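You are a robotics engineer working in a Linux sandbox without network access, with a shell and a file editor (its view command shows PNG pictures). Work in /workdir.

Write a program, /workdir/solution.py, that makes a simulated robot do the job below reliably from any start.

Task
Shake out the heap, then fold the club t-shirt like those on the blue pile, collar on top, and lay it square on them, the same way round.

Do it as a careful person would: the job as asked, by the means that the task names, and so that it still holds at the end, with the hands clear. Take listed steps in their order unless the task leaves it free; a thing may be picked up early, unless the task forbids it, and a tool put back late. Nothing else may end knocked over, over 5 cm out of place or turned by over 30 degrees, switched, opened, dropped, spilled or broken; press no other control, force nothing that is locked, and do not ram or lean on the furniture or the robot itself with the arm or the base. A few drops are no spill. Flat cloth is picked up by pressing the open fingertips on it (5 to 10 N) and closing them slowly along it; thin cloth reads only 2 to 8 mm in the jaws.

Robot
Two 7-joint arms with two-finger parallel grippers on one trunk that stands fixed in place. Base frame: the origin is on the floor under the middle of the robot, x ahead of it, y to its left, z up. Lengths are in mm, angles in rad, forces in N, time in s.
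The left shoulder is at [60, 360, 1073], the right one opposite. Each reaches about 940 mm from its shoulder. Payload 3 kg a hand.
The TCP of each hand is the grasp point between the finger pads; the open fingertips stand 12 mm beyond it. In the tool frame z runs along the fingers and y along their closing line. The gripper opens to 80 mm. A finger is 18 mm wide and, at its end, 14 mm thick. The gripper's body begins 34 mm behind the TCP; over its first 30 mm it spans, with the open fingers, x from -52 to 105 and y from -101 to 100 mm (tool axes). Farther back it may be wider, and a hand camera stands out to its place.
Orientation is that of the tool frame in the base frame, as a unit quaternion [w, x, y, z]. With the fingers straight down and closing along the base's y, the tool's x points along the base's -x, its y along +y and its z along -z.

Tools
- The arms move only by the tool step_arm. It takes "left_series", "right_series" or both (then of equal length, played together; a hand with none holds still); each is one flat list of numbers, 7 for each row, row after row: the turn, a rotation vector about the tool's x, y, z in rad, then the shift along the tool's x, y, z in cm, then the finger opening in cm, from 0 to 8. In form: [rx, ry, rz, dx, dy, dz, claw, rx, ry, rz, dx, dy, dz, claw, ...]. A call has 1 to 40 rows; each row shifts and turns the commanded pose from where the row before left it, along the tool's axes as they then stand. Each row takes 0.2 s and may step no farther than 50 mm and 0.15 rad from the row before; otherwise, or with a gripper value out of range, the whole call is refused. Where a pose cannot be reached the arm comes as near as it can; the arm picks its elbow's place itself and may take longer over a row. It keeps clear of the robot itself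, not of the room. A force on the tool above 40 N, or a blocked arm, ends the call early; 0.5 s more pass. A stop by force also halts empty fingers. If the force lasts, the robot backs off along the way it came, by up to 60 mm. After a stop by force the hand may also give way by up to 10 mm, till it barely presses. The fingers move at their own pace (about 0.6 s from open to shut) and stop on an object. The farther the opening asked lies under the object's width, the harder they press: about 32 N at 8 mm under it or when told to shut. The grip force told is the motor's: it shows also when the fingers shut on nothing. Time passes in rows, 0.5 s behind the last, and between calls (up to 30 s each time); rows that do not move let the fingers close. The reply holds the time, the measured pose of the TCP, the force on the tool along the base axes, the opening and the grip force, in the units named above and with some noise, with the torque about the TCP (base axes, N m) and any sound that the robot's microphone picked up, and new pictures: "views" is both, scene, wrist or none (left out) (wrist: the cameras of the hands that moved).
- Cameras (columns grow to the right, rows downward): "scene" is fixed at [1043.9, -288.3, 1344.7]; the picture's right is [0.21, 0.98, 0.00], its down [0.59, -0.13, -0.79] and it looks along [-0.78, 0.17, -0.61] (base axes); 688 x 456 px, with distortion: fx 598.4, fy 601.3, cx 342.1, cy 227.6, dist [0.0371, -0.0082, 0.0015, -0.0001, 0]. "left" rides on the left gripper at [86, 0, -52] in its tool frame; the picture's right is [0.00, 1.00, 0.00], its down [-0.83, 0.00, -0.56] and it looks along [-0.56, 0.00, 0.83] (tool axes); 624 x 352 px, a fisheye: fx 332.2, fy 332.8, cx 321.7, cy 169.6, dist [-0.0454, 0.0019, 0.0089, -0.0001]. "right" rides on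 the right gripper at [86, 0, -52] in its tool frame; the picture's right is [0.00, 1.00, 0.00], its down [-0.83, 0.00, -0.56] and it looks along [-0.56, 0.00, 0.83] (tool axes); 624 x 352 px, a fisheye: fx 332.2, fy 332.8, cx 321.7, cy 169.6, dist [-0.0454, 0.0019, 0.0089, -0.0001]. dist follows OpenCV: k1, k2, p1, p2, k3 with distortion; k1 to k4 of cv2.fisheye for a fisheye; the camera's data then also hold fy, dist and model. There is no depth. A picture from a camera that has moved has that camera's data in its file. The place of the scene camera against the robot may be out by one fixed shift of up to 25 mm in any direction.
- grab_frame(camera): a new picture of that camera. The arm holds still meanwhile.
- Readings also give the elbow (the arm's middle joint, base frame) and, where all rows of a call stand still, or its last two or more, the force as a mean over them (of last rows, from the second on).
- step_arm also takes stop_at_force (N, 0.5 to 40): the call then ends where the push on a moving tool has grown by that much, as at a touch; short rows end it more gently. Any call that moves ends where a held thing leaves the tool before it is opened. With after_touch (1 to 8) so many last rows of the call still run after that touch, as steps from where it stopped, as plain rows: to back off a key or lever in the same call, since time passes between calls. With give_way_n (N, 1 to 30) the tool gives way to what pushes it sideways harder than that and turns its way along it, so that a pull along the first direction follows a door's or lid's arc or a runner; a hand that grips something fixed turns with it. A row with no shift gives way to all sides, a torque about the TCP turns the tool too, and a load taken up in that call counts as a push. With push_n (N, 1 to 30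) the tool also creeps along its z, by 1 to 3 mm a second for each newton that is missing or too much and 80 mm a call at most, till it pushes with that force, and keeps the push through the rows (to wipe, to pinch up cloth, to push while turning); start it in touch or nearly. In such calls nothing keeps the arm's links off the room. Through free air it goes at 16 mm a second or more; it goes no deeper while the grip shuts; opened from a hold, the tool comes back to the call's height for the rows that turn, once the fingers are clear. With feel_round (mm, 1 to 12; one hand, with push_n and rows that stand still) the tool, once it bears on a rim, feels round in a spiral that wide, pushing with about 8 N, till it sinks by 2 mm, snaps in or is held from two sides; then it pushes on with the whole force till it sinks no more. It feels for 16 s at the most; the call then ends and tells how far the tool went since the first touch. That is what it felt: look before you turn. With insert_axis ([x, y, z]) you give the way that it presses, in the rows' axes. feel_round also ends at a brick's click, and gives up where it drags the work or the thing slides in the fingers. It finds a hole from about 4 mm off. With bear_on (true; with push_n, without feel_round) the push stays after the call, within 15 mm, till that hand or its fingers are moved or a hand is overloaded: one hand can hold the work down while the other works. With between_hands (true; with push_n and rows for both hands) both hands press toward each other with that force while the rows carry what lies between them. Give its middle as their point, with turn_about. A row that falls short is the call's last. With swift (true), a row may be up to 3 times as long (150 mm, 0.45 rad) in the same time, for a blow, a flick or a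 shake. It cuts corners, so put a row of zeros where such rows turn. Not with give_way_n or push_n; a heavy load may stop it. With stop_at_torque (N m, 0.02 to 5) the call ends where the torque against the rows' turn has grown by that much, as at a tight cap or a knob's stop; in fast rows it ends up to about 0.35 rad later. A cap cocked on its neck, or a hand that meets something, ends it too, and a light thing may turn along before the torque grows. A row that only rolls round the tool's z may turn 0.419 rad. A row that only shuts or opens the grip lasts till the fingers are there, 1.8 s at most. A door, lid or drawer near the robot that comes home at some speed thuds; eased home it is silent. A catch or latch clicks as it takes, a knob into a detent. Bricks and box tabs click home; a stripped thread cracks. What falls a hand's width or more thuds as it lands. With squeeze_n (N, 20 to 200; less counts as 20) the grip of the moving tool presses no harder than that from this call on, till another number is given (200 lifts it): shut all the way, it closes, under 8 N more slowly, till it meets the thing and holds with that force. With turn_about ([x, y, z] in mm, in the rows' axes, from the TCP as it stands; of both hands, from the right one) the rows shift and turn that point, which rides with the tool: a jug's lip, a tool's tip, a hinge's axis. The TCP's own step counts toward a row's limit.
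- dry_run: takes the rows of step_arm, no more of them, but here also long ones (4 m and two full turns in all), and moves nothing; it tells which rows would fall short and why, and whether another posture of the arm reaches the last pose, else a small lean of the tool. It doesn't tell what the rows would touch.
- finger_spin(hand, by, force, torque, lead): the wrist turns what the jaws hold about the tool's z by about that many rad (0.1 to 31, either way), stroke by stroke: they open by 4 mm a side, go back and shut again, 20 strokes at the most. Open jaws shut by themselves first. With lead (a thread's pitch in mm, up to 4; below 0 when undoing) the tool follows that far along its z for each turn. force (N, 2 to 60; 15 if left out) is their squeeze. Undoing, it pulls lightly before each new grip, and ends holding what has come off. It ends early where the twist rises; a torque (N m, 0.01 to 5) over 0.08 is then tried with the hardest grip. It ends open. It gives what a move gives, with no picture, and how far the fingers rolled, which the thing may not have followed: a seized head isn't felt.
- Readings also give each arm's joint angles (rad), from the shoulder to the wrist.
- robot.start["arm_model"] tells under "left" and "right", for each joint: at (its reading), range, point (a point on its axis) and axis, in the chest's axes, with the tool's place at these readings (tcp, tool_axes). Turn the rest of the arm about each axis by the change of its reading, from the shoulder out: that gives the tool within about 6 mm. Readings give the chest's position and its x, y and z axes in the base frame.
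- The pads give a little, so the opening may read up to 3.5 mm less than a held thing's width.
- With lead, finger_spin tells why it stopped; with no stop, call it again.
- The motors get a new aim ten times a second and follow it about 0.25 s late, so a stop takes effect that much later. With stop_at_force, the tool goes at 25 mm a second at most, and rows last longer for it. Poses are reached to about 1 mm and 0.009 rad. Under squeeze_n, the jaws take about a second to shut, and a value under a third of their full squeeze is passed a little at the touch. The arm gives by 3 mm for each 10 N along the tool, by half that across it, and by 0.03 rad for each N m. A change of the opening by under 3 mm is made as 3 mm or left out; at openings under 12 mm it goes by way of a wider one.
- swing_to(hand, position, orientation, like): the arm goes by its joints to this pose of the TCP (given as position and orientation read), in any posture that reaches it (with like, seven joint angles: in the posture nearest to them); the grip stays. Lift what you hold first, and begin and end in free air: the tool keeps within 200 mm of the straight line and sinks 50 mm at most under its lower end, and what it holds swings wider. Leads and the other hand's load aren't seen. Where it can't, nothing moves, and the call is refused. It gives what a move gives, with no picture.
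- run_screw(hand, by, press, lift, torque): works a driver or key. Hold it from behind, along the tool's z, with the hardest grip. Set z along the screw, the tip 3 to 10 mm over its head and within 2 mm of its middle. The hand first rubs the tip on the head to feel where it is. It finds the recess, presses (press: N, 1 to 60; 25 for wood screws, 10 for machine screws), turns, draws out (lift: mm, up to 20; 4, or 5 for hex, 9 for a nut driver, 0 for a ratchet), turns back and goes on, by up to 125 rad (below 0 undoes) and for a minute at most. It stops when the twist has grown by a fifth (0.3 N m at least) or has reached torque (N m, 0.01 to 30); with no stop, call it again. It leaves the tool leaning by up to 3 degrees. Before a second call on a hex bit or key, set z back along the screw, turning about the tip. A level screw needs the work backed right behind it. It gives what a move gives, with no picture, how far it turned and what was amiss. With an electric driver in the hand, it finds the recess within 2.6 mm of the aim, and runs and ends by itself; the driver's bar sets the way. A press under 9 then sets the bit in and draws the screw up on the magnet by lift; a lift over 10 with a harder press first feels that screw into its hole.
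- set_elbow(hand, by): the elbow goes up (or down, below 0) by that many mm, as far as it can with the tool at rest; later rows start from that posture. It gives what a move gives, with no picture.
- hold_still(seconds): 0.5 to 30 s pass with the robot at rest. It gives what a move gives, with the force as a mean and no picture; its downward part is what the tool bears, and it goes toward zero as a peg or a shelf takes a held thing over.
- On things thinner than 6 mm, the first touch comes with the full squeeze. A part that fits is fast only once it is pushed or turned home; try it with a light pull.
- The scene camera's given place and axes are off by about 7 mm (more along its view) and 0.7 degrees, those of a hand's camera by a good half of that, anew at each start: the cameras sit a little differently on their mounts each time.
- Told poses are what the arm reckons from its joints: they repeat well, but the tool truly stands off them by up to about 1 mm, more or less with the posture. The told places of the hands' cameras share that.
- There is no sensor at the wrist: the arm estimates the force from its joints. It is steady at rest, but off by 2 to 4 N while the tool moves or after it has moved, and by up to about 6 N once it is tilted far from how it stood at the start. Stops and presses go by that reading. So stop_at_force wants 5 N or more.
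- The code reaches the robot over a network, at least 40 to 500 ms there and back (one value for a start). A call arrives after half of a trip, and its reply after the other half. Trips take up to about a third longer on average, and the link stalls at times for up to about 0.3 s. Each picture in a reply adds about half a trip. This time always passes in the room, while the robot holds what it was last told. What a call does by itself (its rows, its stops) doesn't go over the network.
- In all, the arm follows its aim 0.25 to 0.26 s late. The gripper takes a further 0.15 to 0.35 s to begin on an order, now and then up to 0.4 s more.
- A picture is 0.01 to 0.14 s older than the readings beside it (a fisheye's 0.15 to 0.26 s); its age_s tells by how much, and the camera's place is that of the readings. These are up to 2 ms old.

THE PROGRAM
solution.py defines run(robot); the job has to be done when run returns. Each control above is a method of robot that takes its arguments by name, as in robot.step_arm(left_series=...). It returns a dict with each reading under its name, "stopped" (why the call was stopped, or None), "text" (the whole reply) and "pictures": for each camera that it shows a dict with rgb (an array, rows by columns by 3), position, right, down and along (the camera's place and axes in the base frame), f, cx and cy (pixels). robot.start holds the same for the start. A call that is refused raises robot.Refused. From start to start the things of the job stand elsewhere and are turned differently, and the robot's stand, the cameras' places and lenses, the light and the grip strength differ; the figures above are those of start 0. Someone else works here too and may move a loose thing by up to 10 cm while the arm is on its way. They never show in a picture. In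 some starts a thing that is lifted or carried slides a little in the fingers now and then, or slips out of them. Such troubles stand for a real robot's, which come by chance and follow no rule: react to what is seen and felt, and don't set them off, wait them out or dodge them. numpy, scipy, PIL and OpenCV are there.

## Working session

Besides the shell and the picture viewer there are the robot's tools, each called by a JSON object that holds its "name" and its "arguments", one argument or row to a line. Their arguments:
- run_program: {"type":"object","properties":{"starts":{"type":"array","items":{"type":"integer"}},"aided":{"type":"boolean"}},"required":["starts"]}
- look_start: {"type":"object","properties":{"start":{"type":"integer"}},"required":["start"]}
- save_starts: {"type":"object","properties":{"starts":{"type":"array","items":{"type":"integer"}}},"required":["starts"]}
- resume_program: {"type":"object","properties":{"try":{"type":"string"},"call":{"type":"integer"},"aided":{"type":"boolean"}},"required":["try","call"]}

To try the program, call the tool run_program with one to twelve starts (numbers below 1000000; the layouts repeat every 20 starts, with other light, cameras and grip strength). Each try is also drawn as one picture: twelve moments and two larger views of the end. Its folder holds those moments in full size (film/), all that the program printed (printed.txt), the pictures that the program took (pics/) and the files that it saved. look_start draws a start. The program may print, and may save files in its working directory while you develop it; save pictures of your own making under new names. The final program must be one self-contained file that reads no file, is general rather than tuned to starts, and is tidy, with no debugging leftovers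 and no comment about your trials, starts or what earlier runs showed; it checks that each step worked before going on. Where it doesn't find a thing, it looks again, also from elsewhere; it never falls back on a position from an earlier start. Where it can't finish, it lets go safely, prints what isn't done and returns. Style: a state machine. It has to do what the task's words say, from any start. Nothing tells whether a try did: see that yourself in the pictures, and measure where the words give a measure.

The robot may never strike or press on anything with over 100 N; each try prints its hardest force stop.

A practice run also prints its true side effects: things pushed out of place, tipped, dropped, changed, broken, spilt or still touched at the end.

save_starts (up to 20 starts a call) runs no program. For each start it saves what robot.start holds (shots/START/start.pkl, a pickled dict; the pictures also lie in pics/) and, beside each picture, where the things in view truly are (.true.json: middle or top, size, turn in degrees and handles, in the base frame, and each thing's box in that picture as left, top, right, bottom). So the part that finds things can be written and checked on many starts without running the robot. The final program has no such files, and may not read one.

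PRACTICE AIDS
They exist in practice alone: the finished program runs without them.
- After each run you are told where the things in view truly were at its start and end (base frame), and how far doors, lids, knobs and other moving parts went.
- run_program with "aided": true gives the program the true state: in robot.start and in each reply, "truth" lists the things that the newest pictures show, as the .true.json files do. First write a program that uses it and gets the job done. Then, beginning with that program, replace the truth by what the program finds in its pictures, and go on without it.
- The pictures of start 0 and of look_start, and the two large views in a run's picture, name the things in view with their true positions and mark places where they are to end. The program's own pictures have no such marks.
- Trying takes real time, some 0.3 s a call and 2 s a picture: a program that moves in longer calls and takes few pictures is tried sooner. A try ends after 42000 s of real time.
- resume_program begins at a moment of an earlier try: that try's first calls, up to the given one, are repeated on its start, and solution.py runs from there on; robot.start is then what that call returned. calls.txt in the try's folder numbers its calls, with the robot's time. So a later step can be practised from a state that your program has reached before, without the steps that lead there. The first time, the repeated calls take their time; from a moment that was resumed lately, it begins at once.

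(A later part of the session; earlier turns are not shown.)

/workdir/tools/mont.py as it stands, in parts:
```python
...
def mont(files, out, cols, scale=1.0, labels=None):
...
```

View /workdir/view/all_scene.png

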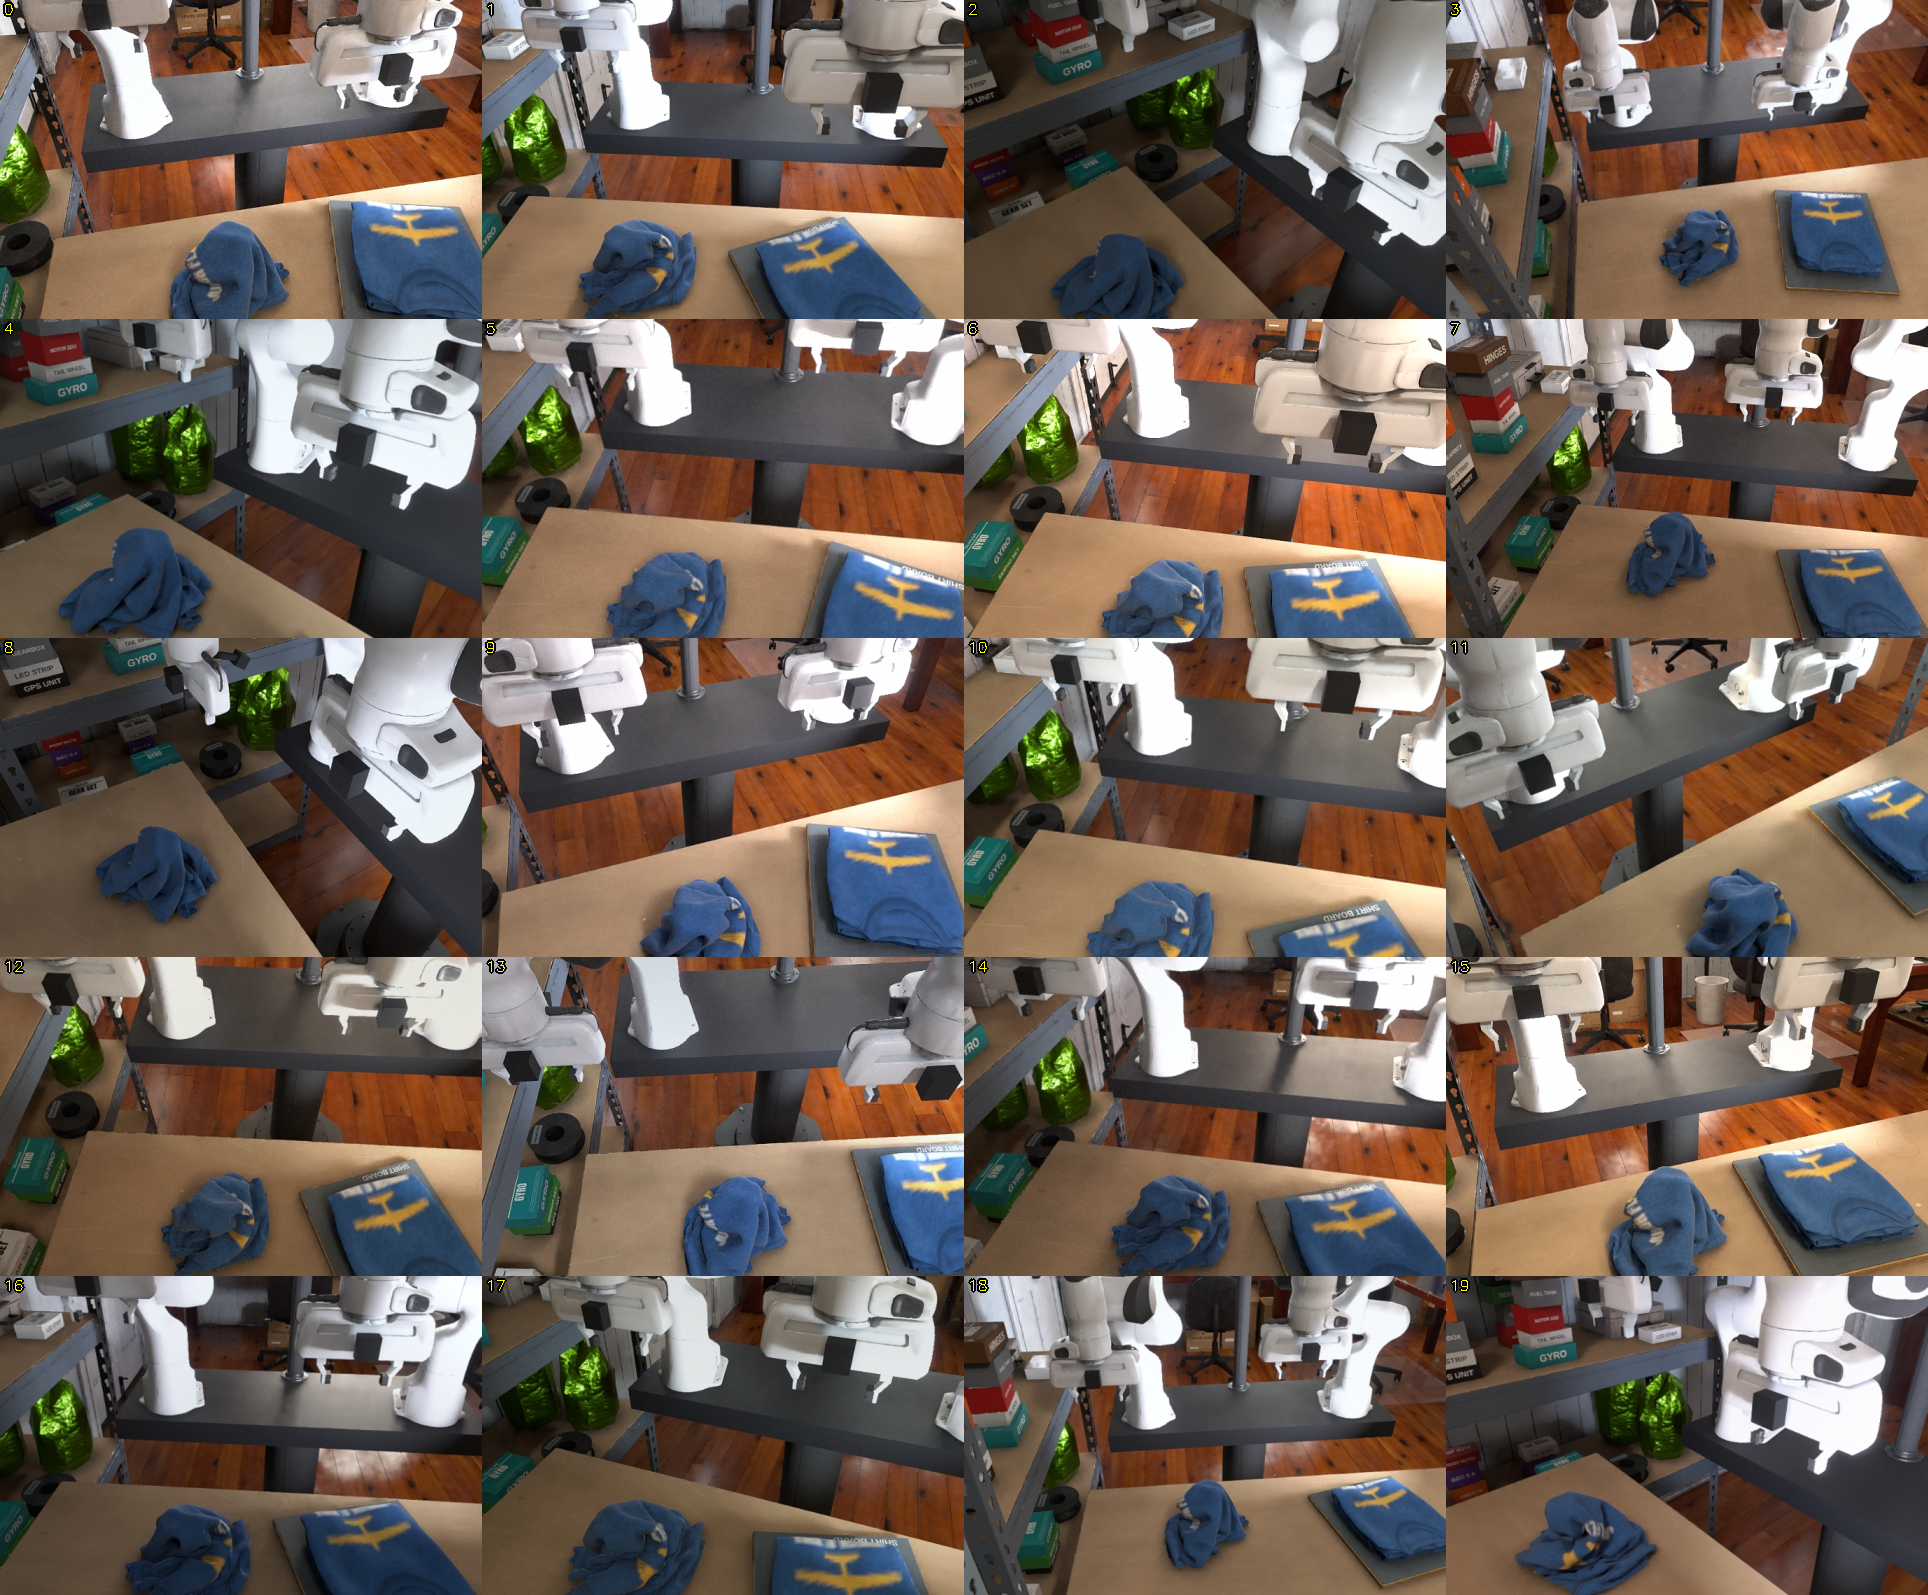

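View /workdir/view/all_left.png

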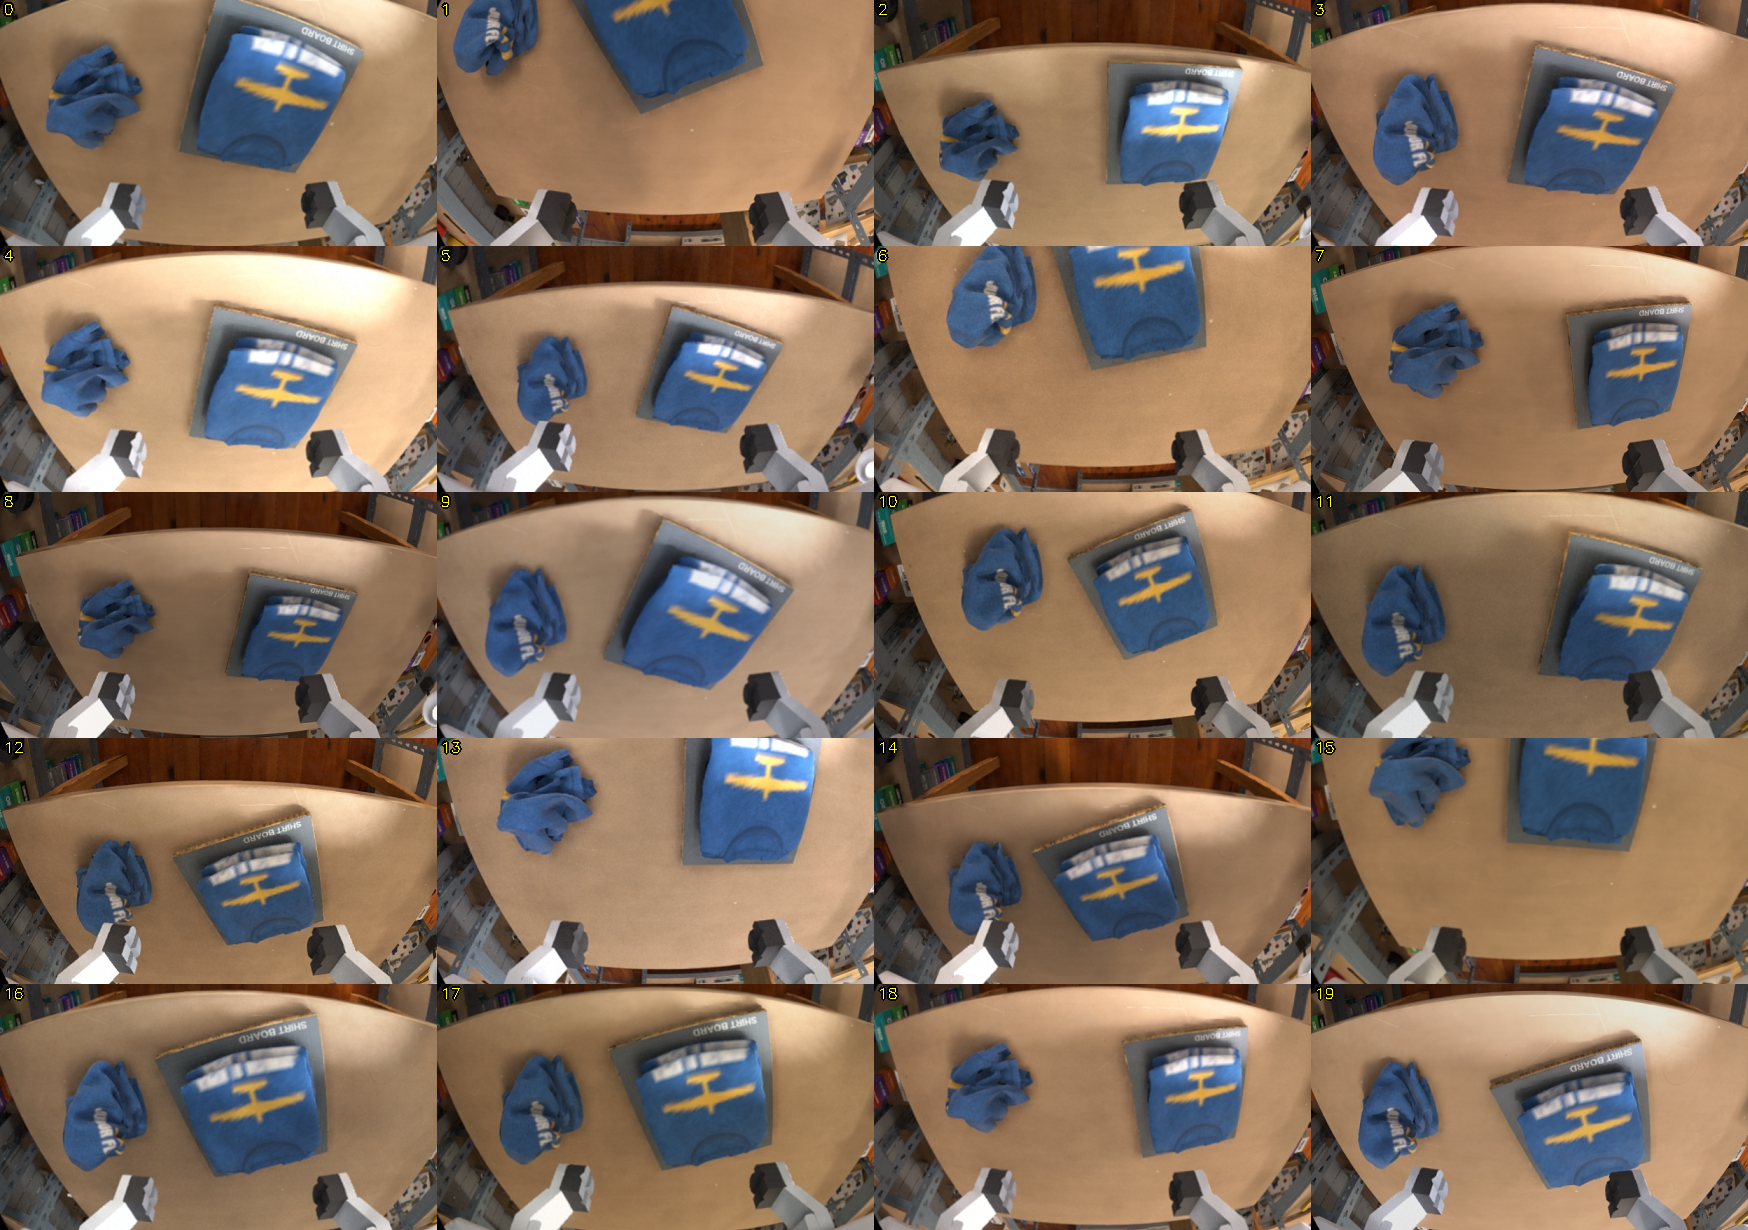

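View /workdir/view/all_right.png

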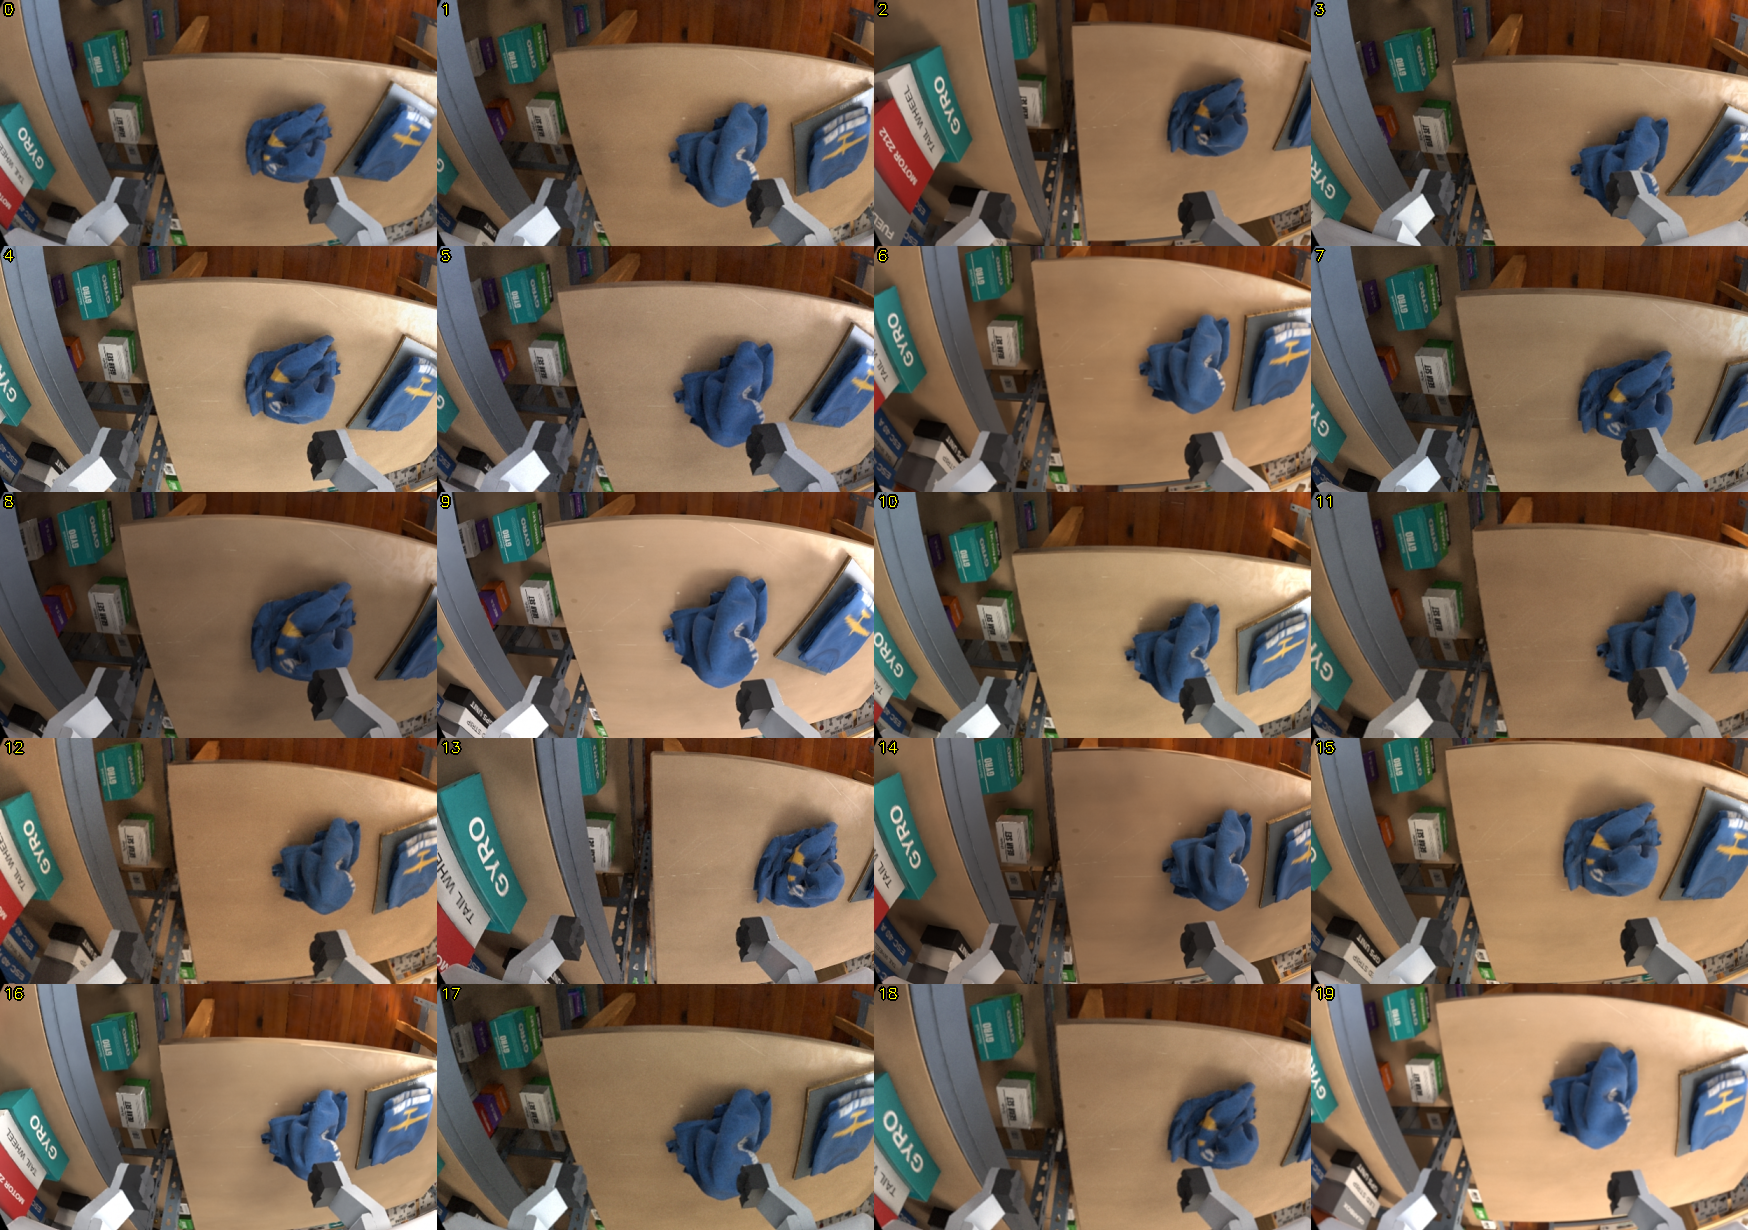

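```bash
cd /workdir; python3 -c "
import json,pickle
for i in range(20):
    d=pickle.load(open(f'shots/{i}/start.pkl','rb'))
    T={}
    for c in ['scene','left','right']:
        for t in json.load(open(f'shots/{i}/pics/000_{c}.true.json'))['things']:
            T[(t['name'],tuple(t['centre']))]=t
    print(i,d['left_position'],d['right_position'],d['pictures']['scene']['position'],d['chest position'])
    for t in T.values():
        if t['name']=='club t-shirt': print('   ',t['name'],t['centre'],t['top_z'],t['lies_open'])
        elif t['name']!='parts box': print('   ',t['name'],t['centre'],t['size'],t['yaw'],t['foot_top_z'])
    print('    boxes',[t['centre'] for t in T.values() if t['name']=='parts box'])
"
```

```text
0 [526.7, 30.8, 1031.8] [380.5, -356.9, 1086.7] [1043.9 -288.3 1344.7] [-0.0, -0.1, 1073.0]
    club t-shirt [621.0, -220.0, 775.0] 868.0 0.17
    folded club t-shirt [639.0, 104.0, 786.0] [215.0, 244.0, 21.0] -105.0 [776.0, 796.0]
    folded club t-shirt [637.0, 106.0, 765.0] [215.0, 244.0, 21.0] -108.0 [753.0, 777.0]
    shirt board [636.0, 106.0, 747.0] [260.0, 300.0, 15.0] -106.0 [740.0, 755.0]
    boxes [[458.0, -678.0, 1120.0], [462.0, -685.0, 1060.0], [452.0, -683.0, 1012.0], [461.0, -677.0, 972.0], [685.0, -681.0, 1050.0]]
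1 [675.7, 122.9, 1092.3] [404.4, -326.0, 1046.7] [1.1227e+03 1.0000e+00 1.3506e+03] [0.0, -0.1, 1073.0]
    club t-shirt [639.0, -200.0, 775.0] 868.0 0.17
    folded club t-shirt [656.0, 132.0, 786.0] [215.0, 244.0, 21.0] -63.0 [776.0, 796.0]
    folded club t-shirt [653.0, 134.0, 765.0] [215.0, 244.0, 21.0] -65.0 [753.0, 777.0]
    shirt board [654.0, 132.0, 747.0] [260.0, 300.0, 15.0] -64.0 [740.0, 755.0]
    boxes [[452.0, -683.0, 1012.0], [461.0, -677.0, 972.0], [462.0, -686.0, 1060.0]]
2 [406.8, 56.8, 1055.0] [439.8, -470.7, 1108.0] [ 774.2  236.4 1464.9] [-0.1, 0.1, 1073.0]
    club t-shirt [621.0, -220.0, 775.0] 868.0 0.17
    folded club t-shirt [602.0, 203.0, 786.0] [215.0, 244.0, 21.0] -88.0 [776.0, 796.0]
    folded club t-shirt [599.0, 207.0, 765.0] [215.0, 244.0, 21.0] -90.0 [753.0, 777.0]
    shirt board [599.0, 204.0, 747.0] [260.0, 300.0, 15.0] -89.0 [740.0, 755.0]
    boxes [[458.0, -678.0, 1120.0], [462.0, -685.0, 1060.0], [452.0, -683.0, 1012.0], [461.0, -677.0, 972.0], [685.0, -681.0, 1050.0], [697.0, -682.0, 1110.0], [689.0, -678.0, 1002.0], [682.0, -683.0, 967.0]]
3 [483.2, 43.1, 1029.0] [397.7, -386.8, 1012.2] [1223.4 -309.7 1676.3] [0.1, -0.1, 1072.8]
    club t-shirt [639.0, -200.0, 775.0] 868.0 0.17
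    folded club t-shirt [666.0, 132.0, 786.0] [215.0, 244.0, 21.0] -101.0 [776.0, 796.0]
    folded club t-shirt [664.0, 131.0, 765.0] [215.0, 244.0, 21.0] -104.0 [753.0, 777.0]
    shirt board [664.0, 134.0, 747.0] [260.0, 300.0, 15.0] -102.0 [740.0, 755.0]
    boxes [[461.0, -677.0, 972.0], [452.0, -683.0, 1012.0], [462.0, -685.0, 1060.0], [458.0, -678.0, 1120.0], [455.0, -681.0, 1172.0], [689.0, -678.0, 1002.0], [685.0, -681.0, 1050.0], [682.0, -683.0, 967.0], [697.0, -682.0, 1110.0]]
4 [480.6, 66.0, 1019.7] [423.1, -356.4, 1065.3] [ 937.1  249.9 1274.2] [-0.1, -0.2, 1073.2]
    club t-shirt [621.0, -220.0, 775.0] 868.0 0.17
    folded club t-shirt [684.0, 140.0, 786.0] [215.0, 244.0, 21.0] -102.0 [776.0, 796.0]
    folded club t-shirt [682.0, 138.0, 765.0] [215.0, 244.0, 21.0] -104.0 [753.0, 777.0]
    shirt board [682.0, 141.0, 747.0] [260.0, 300.0, 15.0] -103.0 [740.0, 755.0]
    boxes [[458.0, -678.0, 1120.0], [462.0, -685.0, 1060.0], [452.0, -683.0, 1012.0], [461.0, -677.0, 972.0], [685.0, -681.0, 1050.0], [689.0, -678.0, 1002.0], [682.0, -683.0, 967.0]]
5 [405.9, 62.7, 1099.7] [413.7, -336.9, 1054.5] [1014.1  -55.7 1425.5] [0.0, -0.0, 1073.1]
    club t-shirt [639.0, -200.0, 775.0] 868.0 0.17
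    folded club t-shirt [648.0, 165.0, 786.0] [215.0, 244.0, 21.0] -105.0 [776.0, 796.0]
    folded club t-shirt [647.0, 167.0, 765.0] [215.0, 244.0, 21.0] -108.0 [753.0, 777.0]
    shirt board [646.0, 167.0, 747.0] [260.0, 300.0, 15.0] -106.0 [740.0, 755.0]
    boxes [[452.0, -683.0, 1012.0], [462.0, -685.0, 1060.0], [461.0, -677.0, 972.0], [685.0, -681.0, 1050.0], [689.0, -678.0, 1002.0], [682.0, -683.0, 967.0]]
6 [611.3, 9.9, 1101.9] [456.7, -395.0, 1103.0] [1024.8  -92.7 1403.1] [-0.0, 0.2, 1073.0]
    club t-shirt [639.0, -200.0, 775.0] 868.0 0.17
    folded club t-shirt [637.0, 82.0, 786.0] [215.0, 244.0, 21.0] -75.0 [776.0, 796.0]
    folded club t-shirt [635.0, 92.0, 765.0] [215.0, 244.0, 21.0] -77.0 [753.0, 777.0]
    shirt board [634.0, 83.0, 747.0] [260.0, 300.0, 15.0] -76.0 [740.0, 755.0]
    boxes [[458.0, -678.0, 1120.0], [462.0, -685.0, 1060.0], [452.0, -683.0, 1012.0], [461.0, -677.0, 972.0], [685.0, -681.0, 1050.0], [697.0, -682.0, 1110.0], [689.0, -678.0, 1002.0], [682.0, -683.0, 967.0]]
7 [484.7, -15.5, 1078.7] [421.5, -391.5, 1014.9] [1327.2  -77.1 1494.9] [0.1, 0.0, 1073.0]
    club t-shirt [621.0, -220.0, 775.0] 868.0 0.17
    folded club t-shirt [681.0, 192.0, 786.0] [215.0, 244.0, 21.0] -79.0 [776.0, 796.0]
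    folded club t-shirt [680.0, 202.0, 765.0] [215.0, 244.0, 21.0] -82.0 [753.0, 777.0]
    shirt board [678.0, 193.0, 747.0] [260.0, 300.0, 15.0] -81.0 [740.0, 755.0]
    boxes [[461.0, -677.0, 972.0], [452.0, -683.0, 1012.0], [462.0, -685.0, 1060.0], [458.0, -678.0, 1120.0], [455.0, -681.0, 1172.0], [689.0, -678.0, 1002.0], [685.0, -681.0, 1050.0], [682.0, -683.0, 967.0], [697.0, -682.0, 1110.0]]
8 [408.7, 39.8, 1101.9] [444.3, -363.6, 1010.6] [ 696.2  239.7 1472.4] [0.1, -0.1, 1072.9]
    club t-shirt [621.0, -220.0, 775.0] 868.0 0.17
    folded club t-shirt [681.0, 197.0, 786.0] [215.0, 244.0, 21.0] -98.0 [776.0, 796.0]
    boxes [[461.0, -677.0, 972.0], [452.0, -683.0, 1012.0], [462.0, -685.0, 1060.0], [689.0, -678.0, 1002.0], [685.0, -681.0, 1050.0], [682.0, -683.0, 967.0], [697.0, -682.0, 1110.0]]
9 [479.2, 76.5, 1022.4] [442.1, -319.4, 1051.1] [ 976.2 -303.4 1378. ] [0.2, 0.1, 1073.1]
    club t-shirt [639.0, -200.0, 775.0] 868.0 0.17
    folded club t-shirt [651.0, 132.0, 786.0] [215.0, 244.0, 21.0] -113.0 [776.0, 796.0]
    folded club t-shirt [650.0, 140.0, 765.0] [215.0, 244.0, 21.0] -116.0 [753.0, 777.0]
    shirt board [649.0, 134.0, 747.0] [260.0, 300.0, 15.0] -115.0 [740.0, 755.0]
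    boxes [[452.0, -683.0, 1012.0], [461.0, -677.0, 972.0], [685.0, -681.0, 1050.0], [689.0, -678.0, 1002.0], [682.0, -684.0, 967.0]]
10 [524.0, 14.8, 1114.1] [392.7, -365.2, 1048.8] [1002.4  -38.  1386.3] [-0.1, 0.0, 1072.9]
    club t-shirt [639.0, -200.0, 775.0] 868.0 0.17
    folded club t-shirt [682.0, 128.0, 786.0] [215.0, 244.0, 21.0] -64.0 [776.0, 796.0]
    folded club t-shirt [679.0, 131.0, 765.0] [215.0, 244.0, 21.0] -66.0 [753.0, 777.0]
    shirt board [679.0, 128.0, 747.0] [260.0, 300.0, 15.0] -65.0 [740.0, 755.0]
    boxes [[452.0, -683.0, 1012.0], [461.0, -677.0, 972.0], [462.0, -685.0, 1060.0], [689.0, -678.0, 1002.0], [682.0, -683.0, 967.0]]
11 [480.9, 64.7, 1020.8] [432.4, -421.3, 1012.8] [ 913.4 -506.5 1401.6] [-0.0, 0.2, 1073.0]
    club t-shirt [639.0, -200.0, 775.0] 868.0 0.17
    folded club t-shirt [656.0, 214.0, 786.0] [215.0, 244.0, 21.0] -98.0 [776.0, 796.0]
    folded club t-shirt [654.0, 211.0, 765.0] [215.0, 244.0, 21.0] -101.0 [753.0, 777.0]
    shirt board [654.0, 216.0, 747.0] [260.0, 300.0, 15.0] -99.0 [740.0, 755.0]
    boxes [[461.0, -677.0, 972.0], [452.0, -683.0, 1012.0], [462.0, -685.0, 1060.0], [689.0, -678.0, 1002.0], [682.0, -683.0, 967.0]]
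12 [407.7, 47.5, 1050.5] [441.9, -411.9, 1097.2] [ 928.3 -161.  1518.9] [0.1, 0.0, 1073.1]
    club t-shirt [639.0, -200.0, 775.0] 868.0 0.17
    folded club t-shirt [658.0, 124.0, 786.0] [215.0, 244.0, 21.0] -68.0 [776.0, 796.0]
    folded club t-shirt [656.0, 130.0, 765.0] [215.0, 244.0, 21.0] -71.0 [753.0, 777.0]
    shirt board [655.0, 124.0, 747.0] [260.0, 300.0, 15.0] -69.0 [740.0, 755.0]
    boxes [[458.0, -678.0, 1120.0], [462.0, -685.0, 1060.0], [452.0, -683.0, 1012.0], [461.0, -677.0, 972.0], [685.0, -681.0, 1050.0], [697.0, -682.0, 1110.0], [689.0, -678.0, 1002.0], [682.0, -683.0, 967.0]]
13 [571.7, 10.8, 1075.3] [467.9, -502.7, 1028.9] [ 930.3 -256.8 1518.4] [-0.2, 0.1, 1073.1]
    club t-shirt [621.0, -220.0, 775.0] 868.0 0.17
    folded club t-shirt [617.0, 173.0, 786.0] [215.0, 244.0, 21.0] -89.0 [776.0, 796.0]
    folded club t-shirt [614.0, 177.0, 765.0] [215.0, 244.0, 21.0] -91.0 [753.0, 777.0]
    shirt board [614.0, 174.0, 747.0] [260.0, 300.0, 15.0] -90.0 [740.0, 755.0]
    boxes [[452.0, -683.0, 1012.0], [461.0, -677.0, 972.0], [462.0, -685.0, 1060.0], [689.0, -678.0, 1002.0], [682.0, -683.0, 967.0], [461.0, -679.0, 622.0]]
14 [405.5, 62.9, 1054.2] [472.0, -439.2, 1070.0] [1087.8  -69.3 1360.7] [0.1, 0.1, 1073.0]
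    club t-shirt [639.0, -200.0, 775.0] 868.0 0.17
    folded club t-shirt [644.0, 111.0, 786.0] [215.0, 244.0, 21.0] -67.0 [776.0, 796.0]
    folded club t-shirt [641.0, 116.0, 765.0] [215.0, 244.0, 21.0] -70.0 [753.0, 777.0]
    shirt board [641.0, 111.0, 747.0] [260.0, 300.0, 15.0] -68.0 [740.0, 755.0]
    boxes [[458.0, -678.0, 1120.0], [462.0, -685.0, 1060.0], [452.0, -683.0, 1012.0], [461.0, -677.0, 972.0], [685.0, -681.0, 1050.0], [689.0, -678.0, 1002.0], [682.0, -683.0, 967.0]]
15 [635.3, 13.4, 1092.0] [475.9, -363.8, 1062.8] [1075.3 -357.7 1289. ] [0.0, 0.0, 1073.0]
    club t-shirt [621.0, -220.0, 775.0] 868.0 0.17
    folded club t-shirt [637.0, 87.0, 786.0] [215.0, 244.0, 21.0] -93.0 [776.0, 796.0]
    folded club t-shirt [635.0, 87.0, 765.0] [215.0, 244.0, 21.0] -96.0 [753.0, 777.0]
    shirt board [635.0, 88.0, 747.0] [260.0, 300.0, 15.0] -95.0 [740.0, 755.0]
    boxes [[462.0, -685.0, 1060.0], [452.0, -683.0, 1012.0], [461.0, -677.0, 972.0], [685.0, -681.0, 1050.0], [689.0, -678.0, 1002.0], [682.0, -683.0, 967.0]]
16 [482.8, 48.9, 1025.4] [380.0, -392.5, 1080.5] [1114.7 -111.7 1304.5] [0.0, 0.1, 1072.9]
    club t-shirt [639.0, -200.0, 775.0] 868.0 0.17
    folded club t-shirt [636.0, 97.0, 786.0] [215.0, 244.0, 21.0] -72.0 [776.0, 796.0]
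    folded club t-shirt [634.0, 106.0, 765.0] [215.0, 244.0, 21.0] -75.0 [753.0, 777.0]
    shirt board [633.0, 97.0, 747.0] [260.0, 300.0, 15.0] -73.0 [740.0, 755.0]
    boxes [[458.0, -678.0, 1120.0], [462.0, -685.0, 1060.0], [452.0, -683.0, 1012.0], [461.0, -677.0, 972.0], [685.0, -681.0, 1050.0], [689.0, -678.0, 1002.0], [682.0, -683.0, 967.0]]
17 [483.1, 48.8, 1034.4] [424.8, -320.4, 1013.2] [ 996.    63.7 1326.1] [0.0, 0.1, 1073.0]
    club t-shirt [639.0, -200.0, 775.0] 868.0 0.17
    folded club t-shirt [632.0, 125.0, 786.0] [215.0, 244.0, 21.0] -72.0 [776.0, 796.0]
    folded club t-shirt [631.0, 134.0, 765.0] [215.0, 244.0, 21.0] -75.0 [753.0, 777.0]
    shirt board [630.0, 125.0, 747.0] [260.0, 300.0, 15.0] -74.0 [740.0, 755.0]
    boxes [[461.0, -677.0, 972.0], [452.0, -683.0, 1012.0], [689.0, -678.0, 1002.0], [682.0, -684.0, 967.0]]
18 [484.9, 21.4, 1084.3] [433.5, -452.4, 1021.6] [1388.3 -314.  1487.7] [0.2, 0.2, 1072.8]
    club t-shirt [621.0, -220.0, 775.0] 868.0 0.17
    folded club t-shirt [648.0, 224.0, 786.0] [215.0, 244.0, 21.0] -76.0 [776.0, 796.0]
    folded club t-shirt [647.0, 234.0, 765.0] [215.0, 244.0, 21.0] -79.0 [753.0, 777.0]
    shirt board [645.0, 225.0, 747.0] [260.0, 300.0, 15.0] -77.0 [740.0, 755.0]
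    boxes [[461.0, -677.0, 972.0], [452.0, -683.0, 1012.0], [462.0, -685.0, 1060.0], [458.0, -678.0, 1120.0], [455.0, -681.0, 1172.0], [685.0, -681.0, 1050.0], [689.0, -678.0, 1002.0], [682.0, -683.0, 967.0], [697.0, -682.0, 1110.0]]
19 [478.9, 77.1, 1023.1] [470.9, -327.0, 1103.7] [ 889.3  329.9 1285.4] [0.1, -0.1, 1072.9]
    club t-shirt [639.0, -200.0, 775.0] 868.0 0.17
    folded club t-shirt [679.0, 178.0, 786.0] [215.0, 244.0, 21.0] -69.0 [776.0, 796.0]
    folded club t-shirt [677.0, 184.0, 765.0] [215.0, 244.0, 21.0] -71.0 [753.0, 777.0]
    shirt board [676.0, 178.0, 747.0] [260.0, 300.0, 15.0] -70.0 [740.0, 755.0]
    boxes [[458.0, -678.0, 1120.0], [455.0, -681.0, 1172.0], [462.0, -685.0, 1060.0], [452.0, -683.0, 1012.0], [461.0, -677.0, 972.0], [685.0, -681.0, 1050.0], [697.0, -682.0, 1110.0], [689.0, -678.0, 1002.0], [682.0, -683.0, 967.0]]
```

```bash
cd /workdir; cat > tools/geo.py <<'E'
import numpy as np, cv2, json, pickle
def project(cam, P):
    P=np.asarray(P,float); d=P-np.asarray(cam['position'])
    x=d@np.asarray(cam['right']); y=d@np.asarray(cam['down']); z=d@np.asarray(cam['along'])
    k=cam['dist']
    if cam['model']=='fisheye':
        r=np.hypot(x,y)+1e-9; th=np.arctan2(r,z); t2=th*th
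        s=th*(1+t2*(k[0]+t2*(k[1]+t2*(k[2]+t2*k[3]))))/r
        u,v=x*s,y*s; ok=th<1.25
    else:
        zz=np.maximum(z,1e-3); a,b=x/zz,y/zz; r2=a*a+b*b; g=1+r2*(k[0]+r2*(k[1]+r2*k[4]))
        u=a*g+2*k[2]*a*b+k[3]*(r2+2*a*a); v=b*g+k[2]*(r2+2*b*b)+2*k[3]*a*b; ok=(z>1)&(r2<1.2)
    U=np.where(ok,cam['f']*u+cam['cx'],-1e4); V=np.where(ok,cam['fy']*v+cam['cy'],-1e4)
    return np.stack([U,V],-1)
def ortho(cam,z=740,x0=250,x1=1150,y0=-700,y1=800,s=2.0):
    # picture: up = +x, left = +y
    xs=np.arange(x1,x0,-s); ys=np.arange(y1,y0,-s)
    X,Y=np.meshgrid(xs,ys,indexing='ij')
    uv=project(cam,np.stack([X,Y,np.full_like(X,z)],-1)).astype(np.float32)
    return cv2.remap(np.ascontiguousarray(cam['rgb'][...,::-1]),uv[...,0],uv[...,1],cv2.INTER_LINEAR)
def grid(im,x1=1150,y1=800,s=2.0,step=100):
    im=im.copy()
    for x in range(0,1500,step):
        r=int((x1-x)/s)
        if 0<=r<im.shape[0]:
            cv2.putText(im,str(x),(0,r),0,0.35,(255,255,255),1)
            for y in range(-1000,1000,step):
                c=int((y1-y)/s); cv2.drawMarker(im,(c,r),(255,255,255),0,5,1)
    for y in range(-1000,1000,step):
        c=int((y1-y)/s); cv2.putText(im,str(y),(c-12,10),0,0.35,(255,255,255),1)
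    return im
def load(png):
    cam=json.load(open(png[:-4]+'.json')); cam['rgb']=cv2.imread(png)[...,::-1].copy(); return cam
E
python3 -c "
import sys; sys.path.insert(0,'tools')
from geo import *; from mont import mont
ims=[];L=[]
for i,c in [(5,'left'),(6,'left'),(6,'right'),(10,'left')]:
    d=pickle.load(open(f'shots/{i}/start.pkl','rb'))
    ims.append(grid(ortho(d['pictures'][c]))); L.append(f'{i}{c}')
mont(ims,'view/o.png',2,1.0,L)
"
```

```text
(no output)
```

View /workdir/view/o.png

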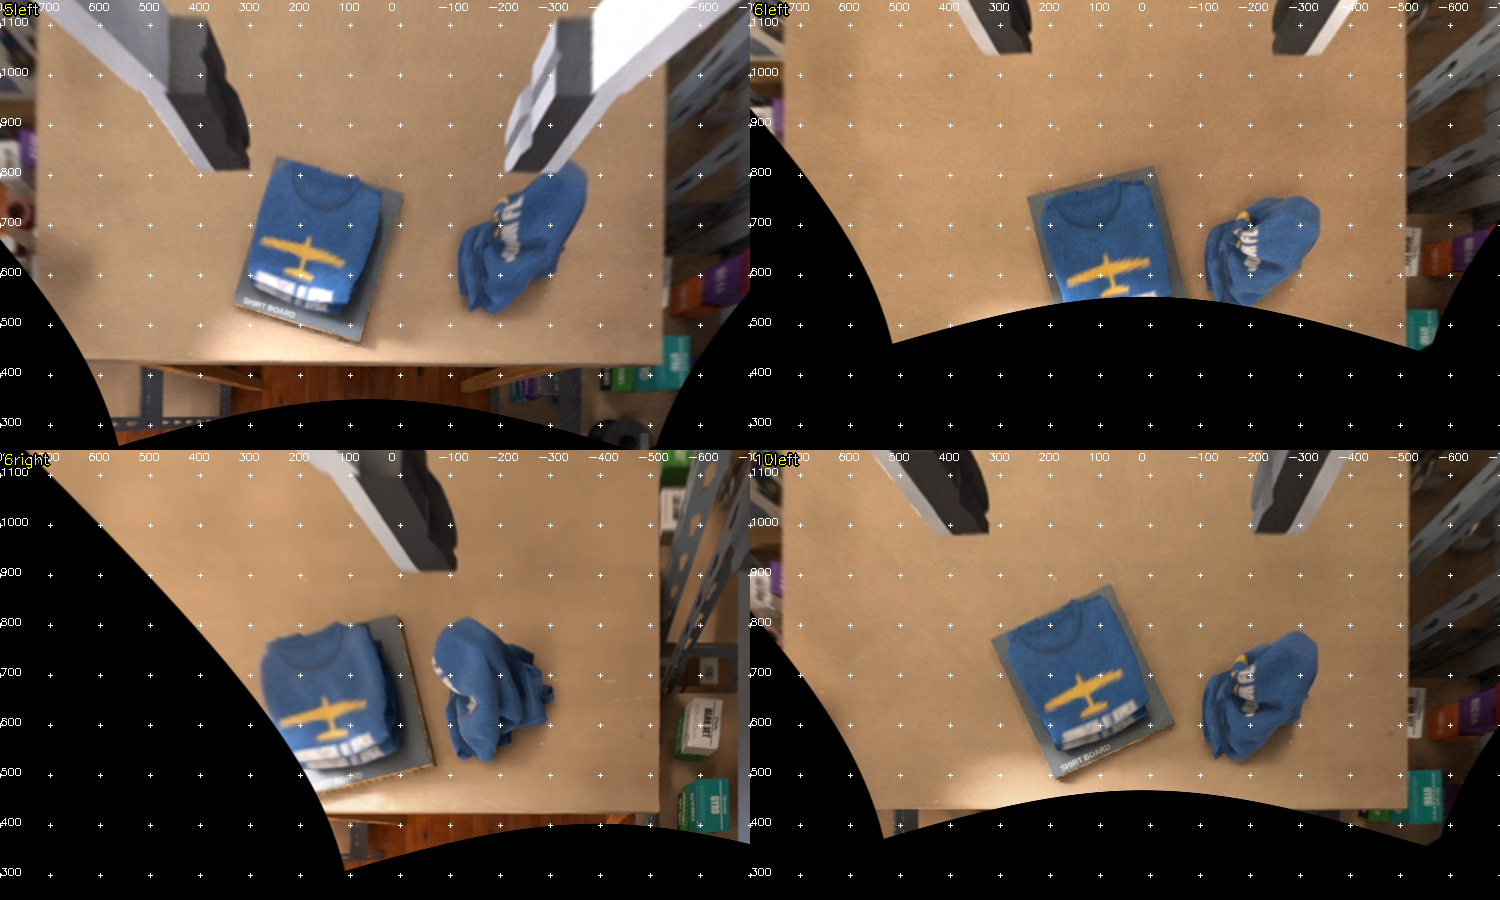

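{"name": "look_start", "arguments": {
  "start": 3
}}

```text
t: 0.0
left_position: [483.2, 43.1, 1029.0]
left_orientation: [0.0, 0.0, 1.0, 0.0]
left_contact_force: [0.0, 0.0, 0.0]
left_wrist_torque: [0.0, 0.0, 0.0]
left_finger_gap: 80.0
left_grip_force: 0.0
left_joint angles: [0.49, -0.01, 0.152, 2.196, 0.002, 0.956, 0.642]
left_elbow: [123.1, 312.2, 1390.0]
right_position: [397.7, -386.8, 1012.2]
right_orientation: [0.0, -0.001, 1.0, 0.0]
right_contact_force: [0.0, 0.0, 0.0]
right_wrist_torque: [0.0, 0.0, 0.0]
right_finger_gap: 80.0
right_grip_force: 0.1
right_joint angles: [-0.122, -0.59, 0.045, 2.798, 0.031, 0.934, -0.105]
right_elbow: [-46.1, -342.9, 1382.0]
chest position: [0.1, -0.1, 1072.8]
chest axes: [[1.0, 0.0, 0.0], [0.0, 1.0, 0.0], [0.0, 0.0, 1.0]]
pictures: runs/002_start3/pics/000_scene.png, runs/002_start3/pics/000_right.png, runs/002_start3/pics/000_left.png
```

```bash
cd /workdir; cat > tools/lib.py <<'E'
import numpy as np, cv2, time
from scipy.spatial.transform import Rotation as Rot, Slerp
HANDS=('left','right')
def qR(q): return Rot.from_quat([q[1],q[2],q[3],q[0]]).as_matrix()
def Rq(R):
    q=Rot.from_matrix(R).as_quat(); return [float(q[3]),float(q[0]),float(q[1]),float(q[2])]
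def unit(v): v=np.asarray(v,float); return v/np.linalg.norm(v)
DOWN=np.diag([-1.,1.,-1.])
def Rz(a): return Rot.from_rotvec([0,0,a]).as_matrix()
def Ry(a): return Rot.from_rotvec([0,a,0]).as_matrix()
def Rx(a): return Rot.from_rotvec([a,0,0]).as_matrix()
def ori(yaw=0,pitch=0,roll=0):
    """degrees. pitch>0: fingers lean forward (away from the camera side); roll>0: fingers lean to the left"""
    return Rz(np.radians(yaw))@Ry(-np.radians(pitch))@Rx(np.radians(roll))@DOWN
CAM_P=np.array([86.,0,-52]); CAM_R=np.array([[0,1,0],[-.8273,0,-.5617],[-.5617,0,.8273]]).T
def cam_pose(eye,target,down):
    a=unit(np.subtract(target,eye)); r=unit(np.cross(down,a)); d=np.cross(a,r)
    R=np.stack([r,d,a],1)@CAM_R.T
    R=Rot.from_matrix(R).as_matrix()
    return np.asarray(eye,float)-R@CAM_P,R
class Bot:
    def __init__(s,robot):
        s.r=robot; s.last=robot.start; s.t0=time.time()
        s.gap={h:(8.0 if s.last[h+'_finger_gap']>70 else 0.0 if s.last[h+'_grip_force']>5 else s.last[h+'_finger_gap']/10) for h in HANDS}
    def pos(s,h): return np.array(s.last[h+'_position'],float)
    def rot(s,h): return qR(s.last[h+'_orientation'])
    def note(s,tag):
        L=s.last
        print(f"[{tag}] t={L['t']} real={time.time()-s.t0:.0f} stop={L['stopped']}")
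        for h in HANDS: print('    ',h,L[h+'_position'],'F',L[h+'_contact_force'],'gap',L[h+'_finger_gap'],L[h+'_grip_force'],'q',L[h+'_joint angles'])
    def truth(s):
        for t in s.last.get('truth',[]) or []:
            if t['name']=='club t-shirt': print('    truth',t)
    def play(s,paths,**kw):
        """paths: hand -> list of (p,R,gap_cm), one for each row"""
        n=max(len(p) for p in paths.values()); views=kw.pop('views',None)
        cur={h:(s.pos(h),s.rot(h)) for h in paths}; rows={}
        for h,P in paths.items():
            P=list(P)+[P[-1]]*(n-len(P)); p,R=cur[h]; out=[]
            for p2,R2,g in P:
                out.append(list(Rot.from_matrix(R.T@R2).as_rotvec())+list(R.T@(p2-p)/10)+[g]); p,R=np.array(p2,float),R2
            rows[h]=np.array(out); s.gap[h]=P[-1][2]
        for i in range(0,n,40):
            a={h+'_series':[float(x) for x in rows[h][i:i+40].ravel()] for h in rows}
            if views and i+40>=n: a['views']=views
            s.last=s.r.step_arm(**a,**kw)
            if s.last['stopped']: break
        return s.last
    def move(s,step=40,turn=0.13,hold=0,**kw):
        """left=/right= : list of waypoints (p,R or None,gap or None); hands run in step, leg by leg"""
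        way={h:kw.pop(h) for h in HANDS if h in kw}
        way={h:([w] if isinstance(w,tuple) else w) for h,w in way.items()}
        cur={h:(s.pos(h),s.rot(h),s.gap[h]) for h in way}; paths={h:[] for h in way}
        for k in range(max(len(w) for w in way.values())):
            nxt={}; n=1
            for h,w in way.items():
                t=tuple(w[k])+(None,None) if k<len(w) else cur[h]
                nxt[h]=tuple(cur[h][i] if t[i] is None else t[i] for i in range(3))
                n=max(n,np.linalg.norm(np.subtract(nxt[h][0],cur[h][0]))/step,Rot.from_matrix(cur[h][1].T@nxt[h][1]).magnitude()/turn)
            n=int(np.ceil(n))
            for h in way:
                (p,R,g),(p2,R2,g2)=cur[h],nxt[h]; rv=Rot.from_matrix(R.T@R2).as_rotvec()
                for j in range(1,n+1):
                    u=j/n; paths[h].append((p+u*(np.array(p2,float)-p),R@Rot.from_rotvec(u*rv).as_matrix(),g+(g2-g)*u))
                cur[h]=(np.array(p2,float),R2,g2)
        for h in way: paths[h]+= [paths[h][-1]]*hold
        return s.play(paths,**kw)
    def look(s,c):
        r=s.r.grab_frame(camera=c); s.last={**s.last,**r}; return r['pictures'][c]
E
cat > solution.py <<'E'
import sys; sys.path.insert(0,'/workdir/tools')
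from lib import *
def run(robot):
    b=Bot(robot); b.note('start'); print(robot.start.keys()); b.truth()
    c=[t for t in robot.start['truth'] if t['name']=='club t-shirt'][0]['centre']
    b.move(left=(np.array([450,250,1100.]),ori()),right=(np.array([c[0],c[1],950.]),ori()),views='wrist'); b.note('above'); print(b.last['text'])
    b.move(right=(np.array([c[0],c[1],790.]),ori()),views='wrist'); b.note('down')
    b.move(right=(np.array([c[0],c[1],745.]),ori()),stop_at_force=7,step=10); b.note('touch')
    b.move(right=(b.pos('right')+[0,0,3],None,0),hold=5); b.note('shut')
    p,R=cam_pose([450,300,1100],[580,-200,1050],[0,0,-1])
    b.move(right=(np.array([580,-200,1350.]),ori()),left=(p,R),hold=5,views='both'); b.note('up'); b.truth()
E
```

```text
(no output)
```

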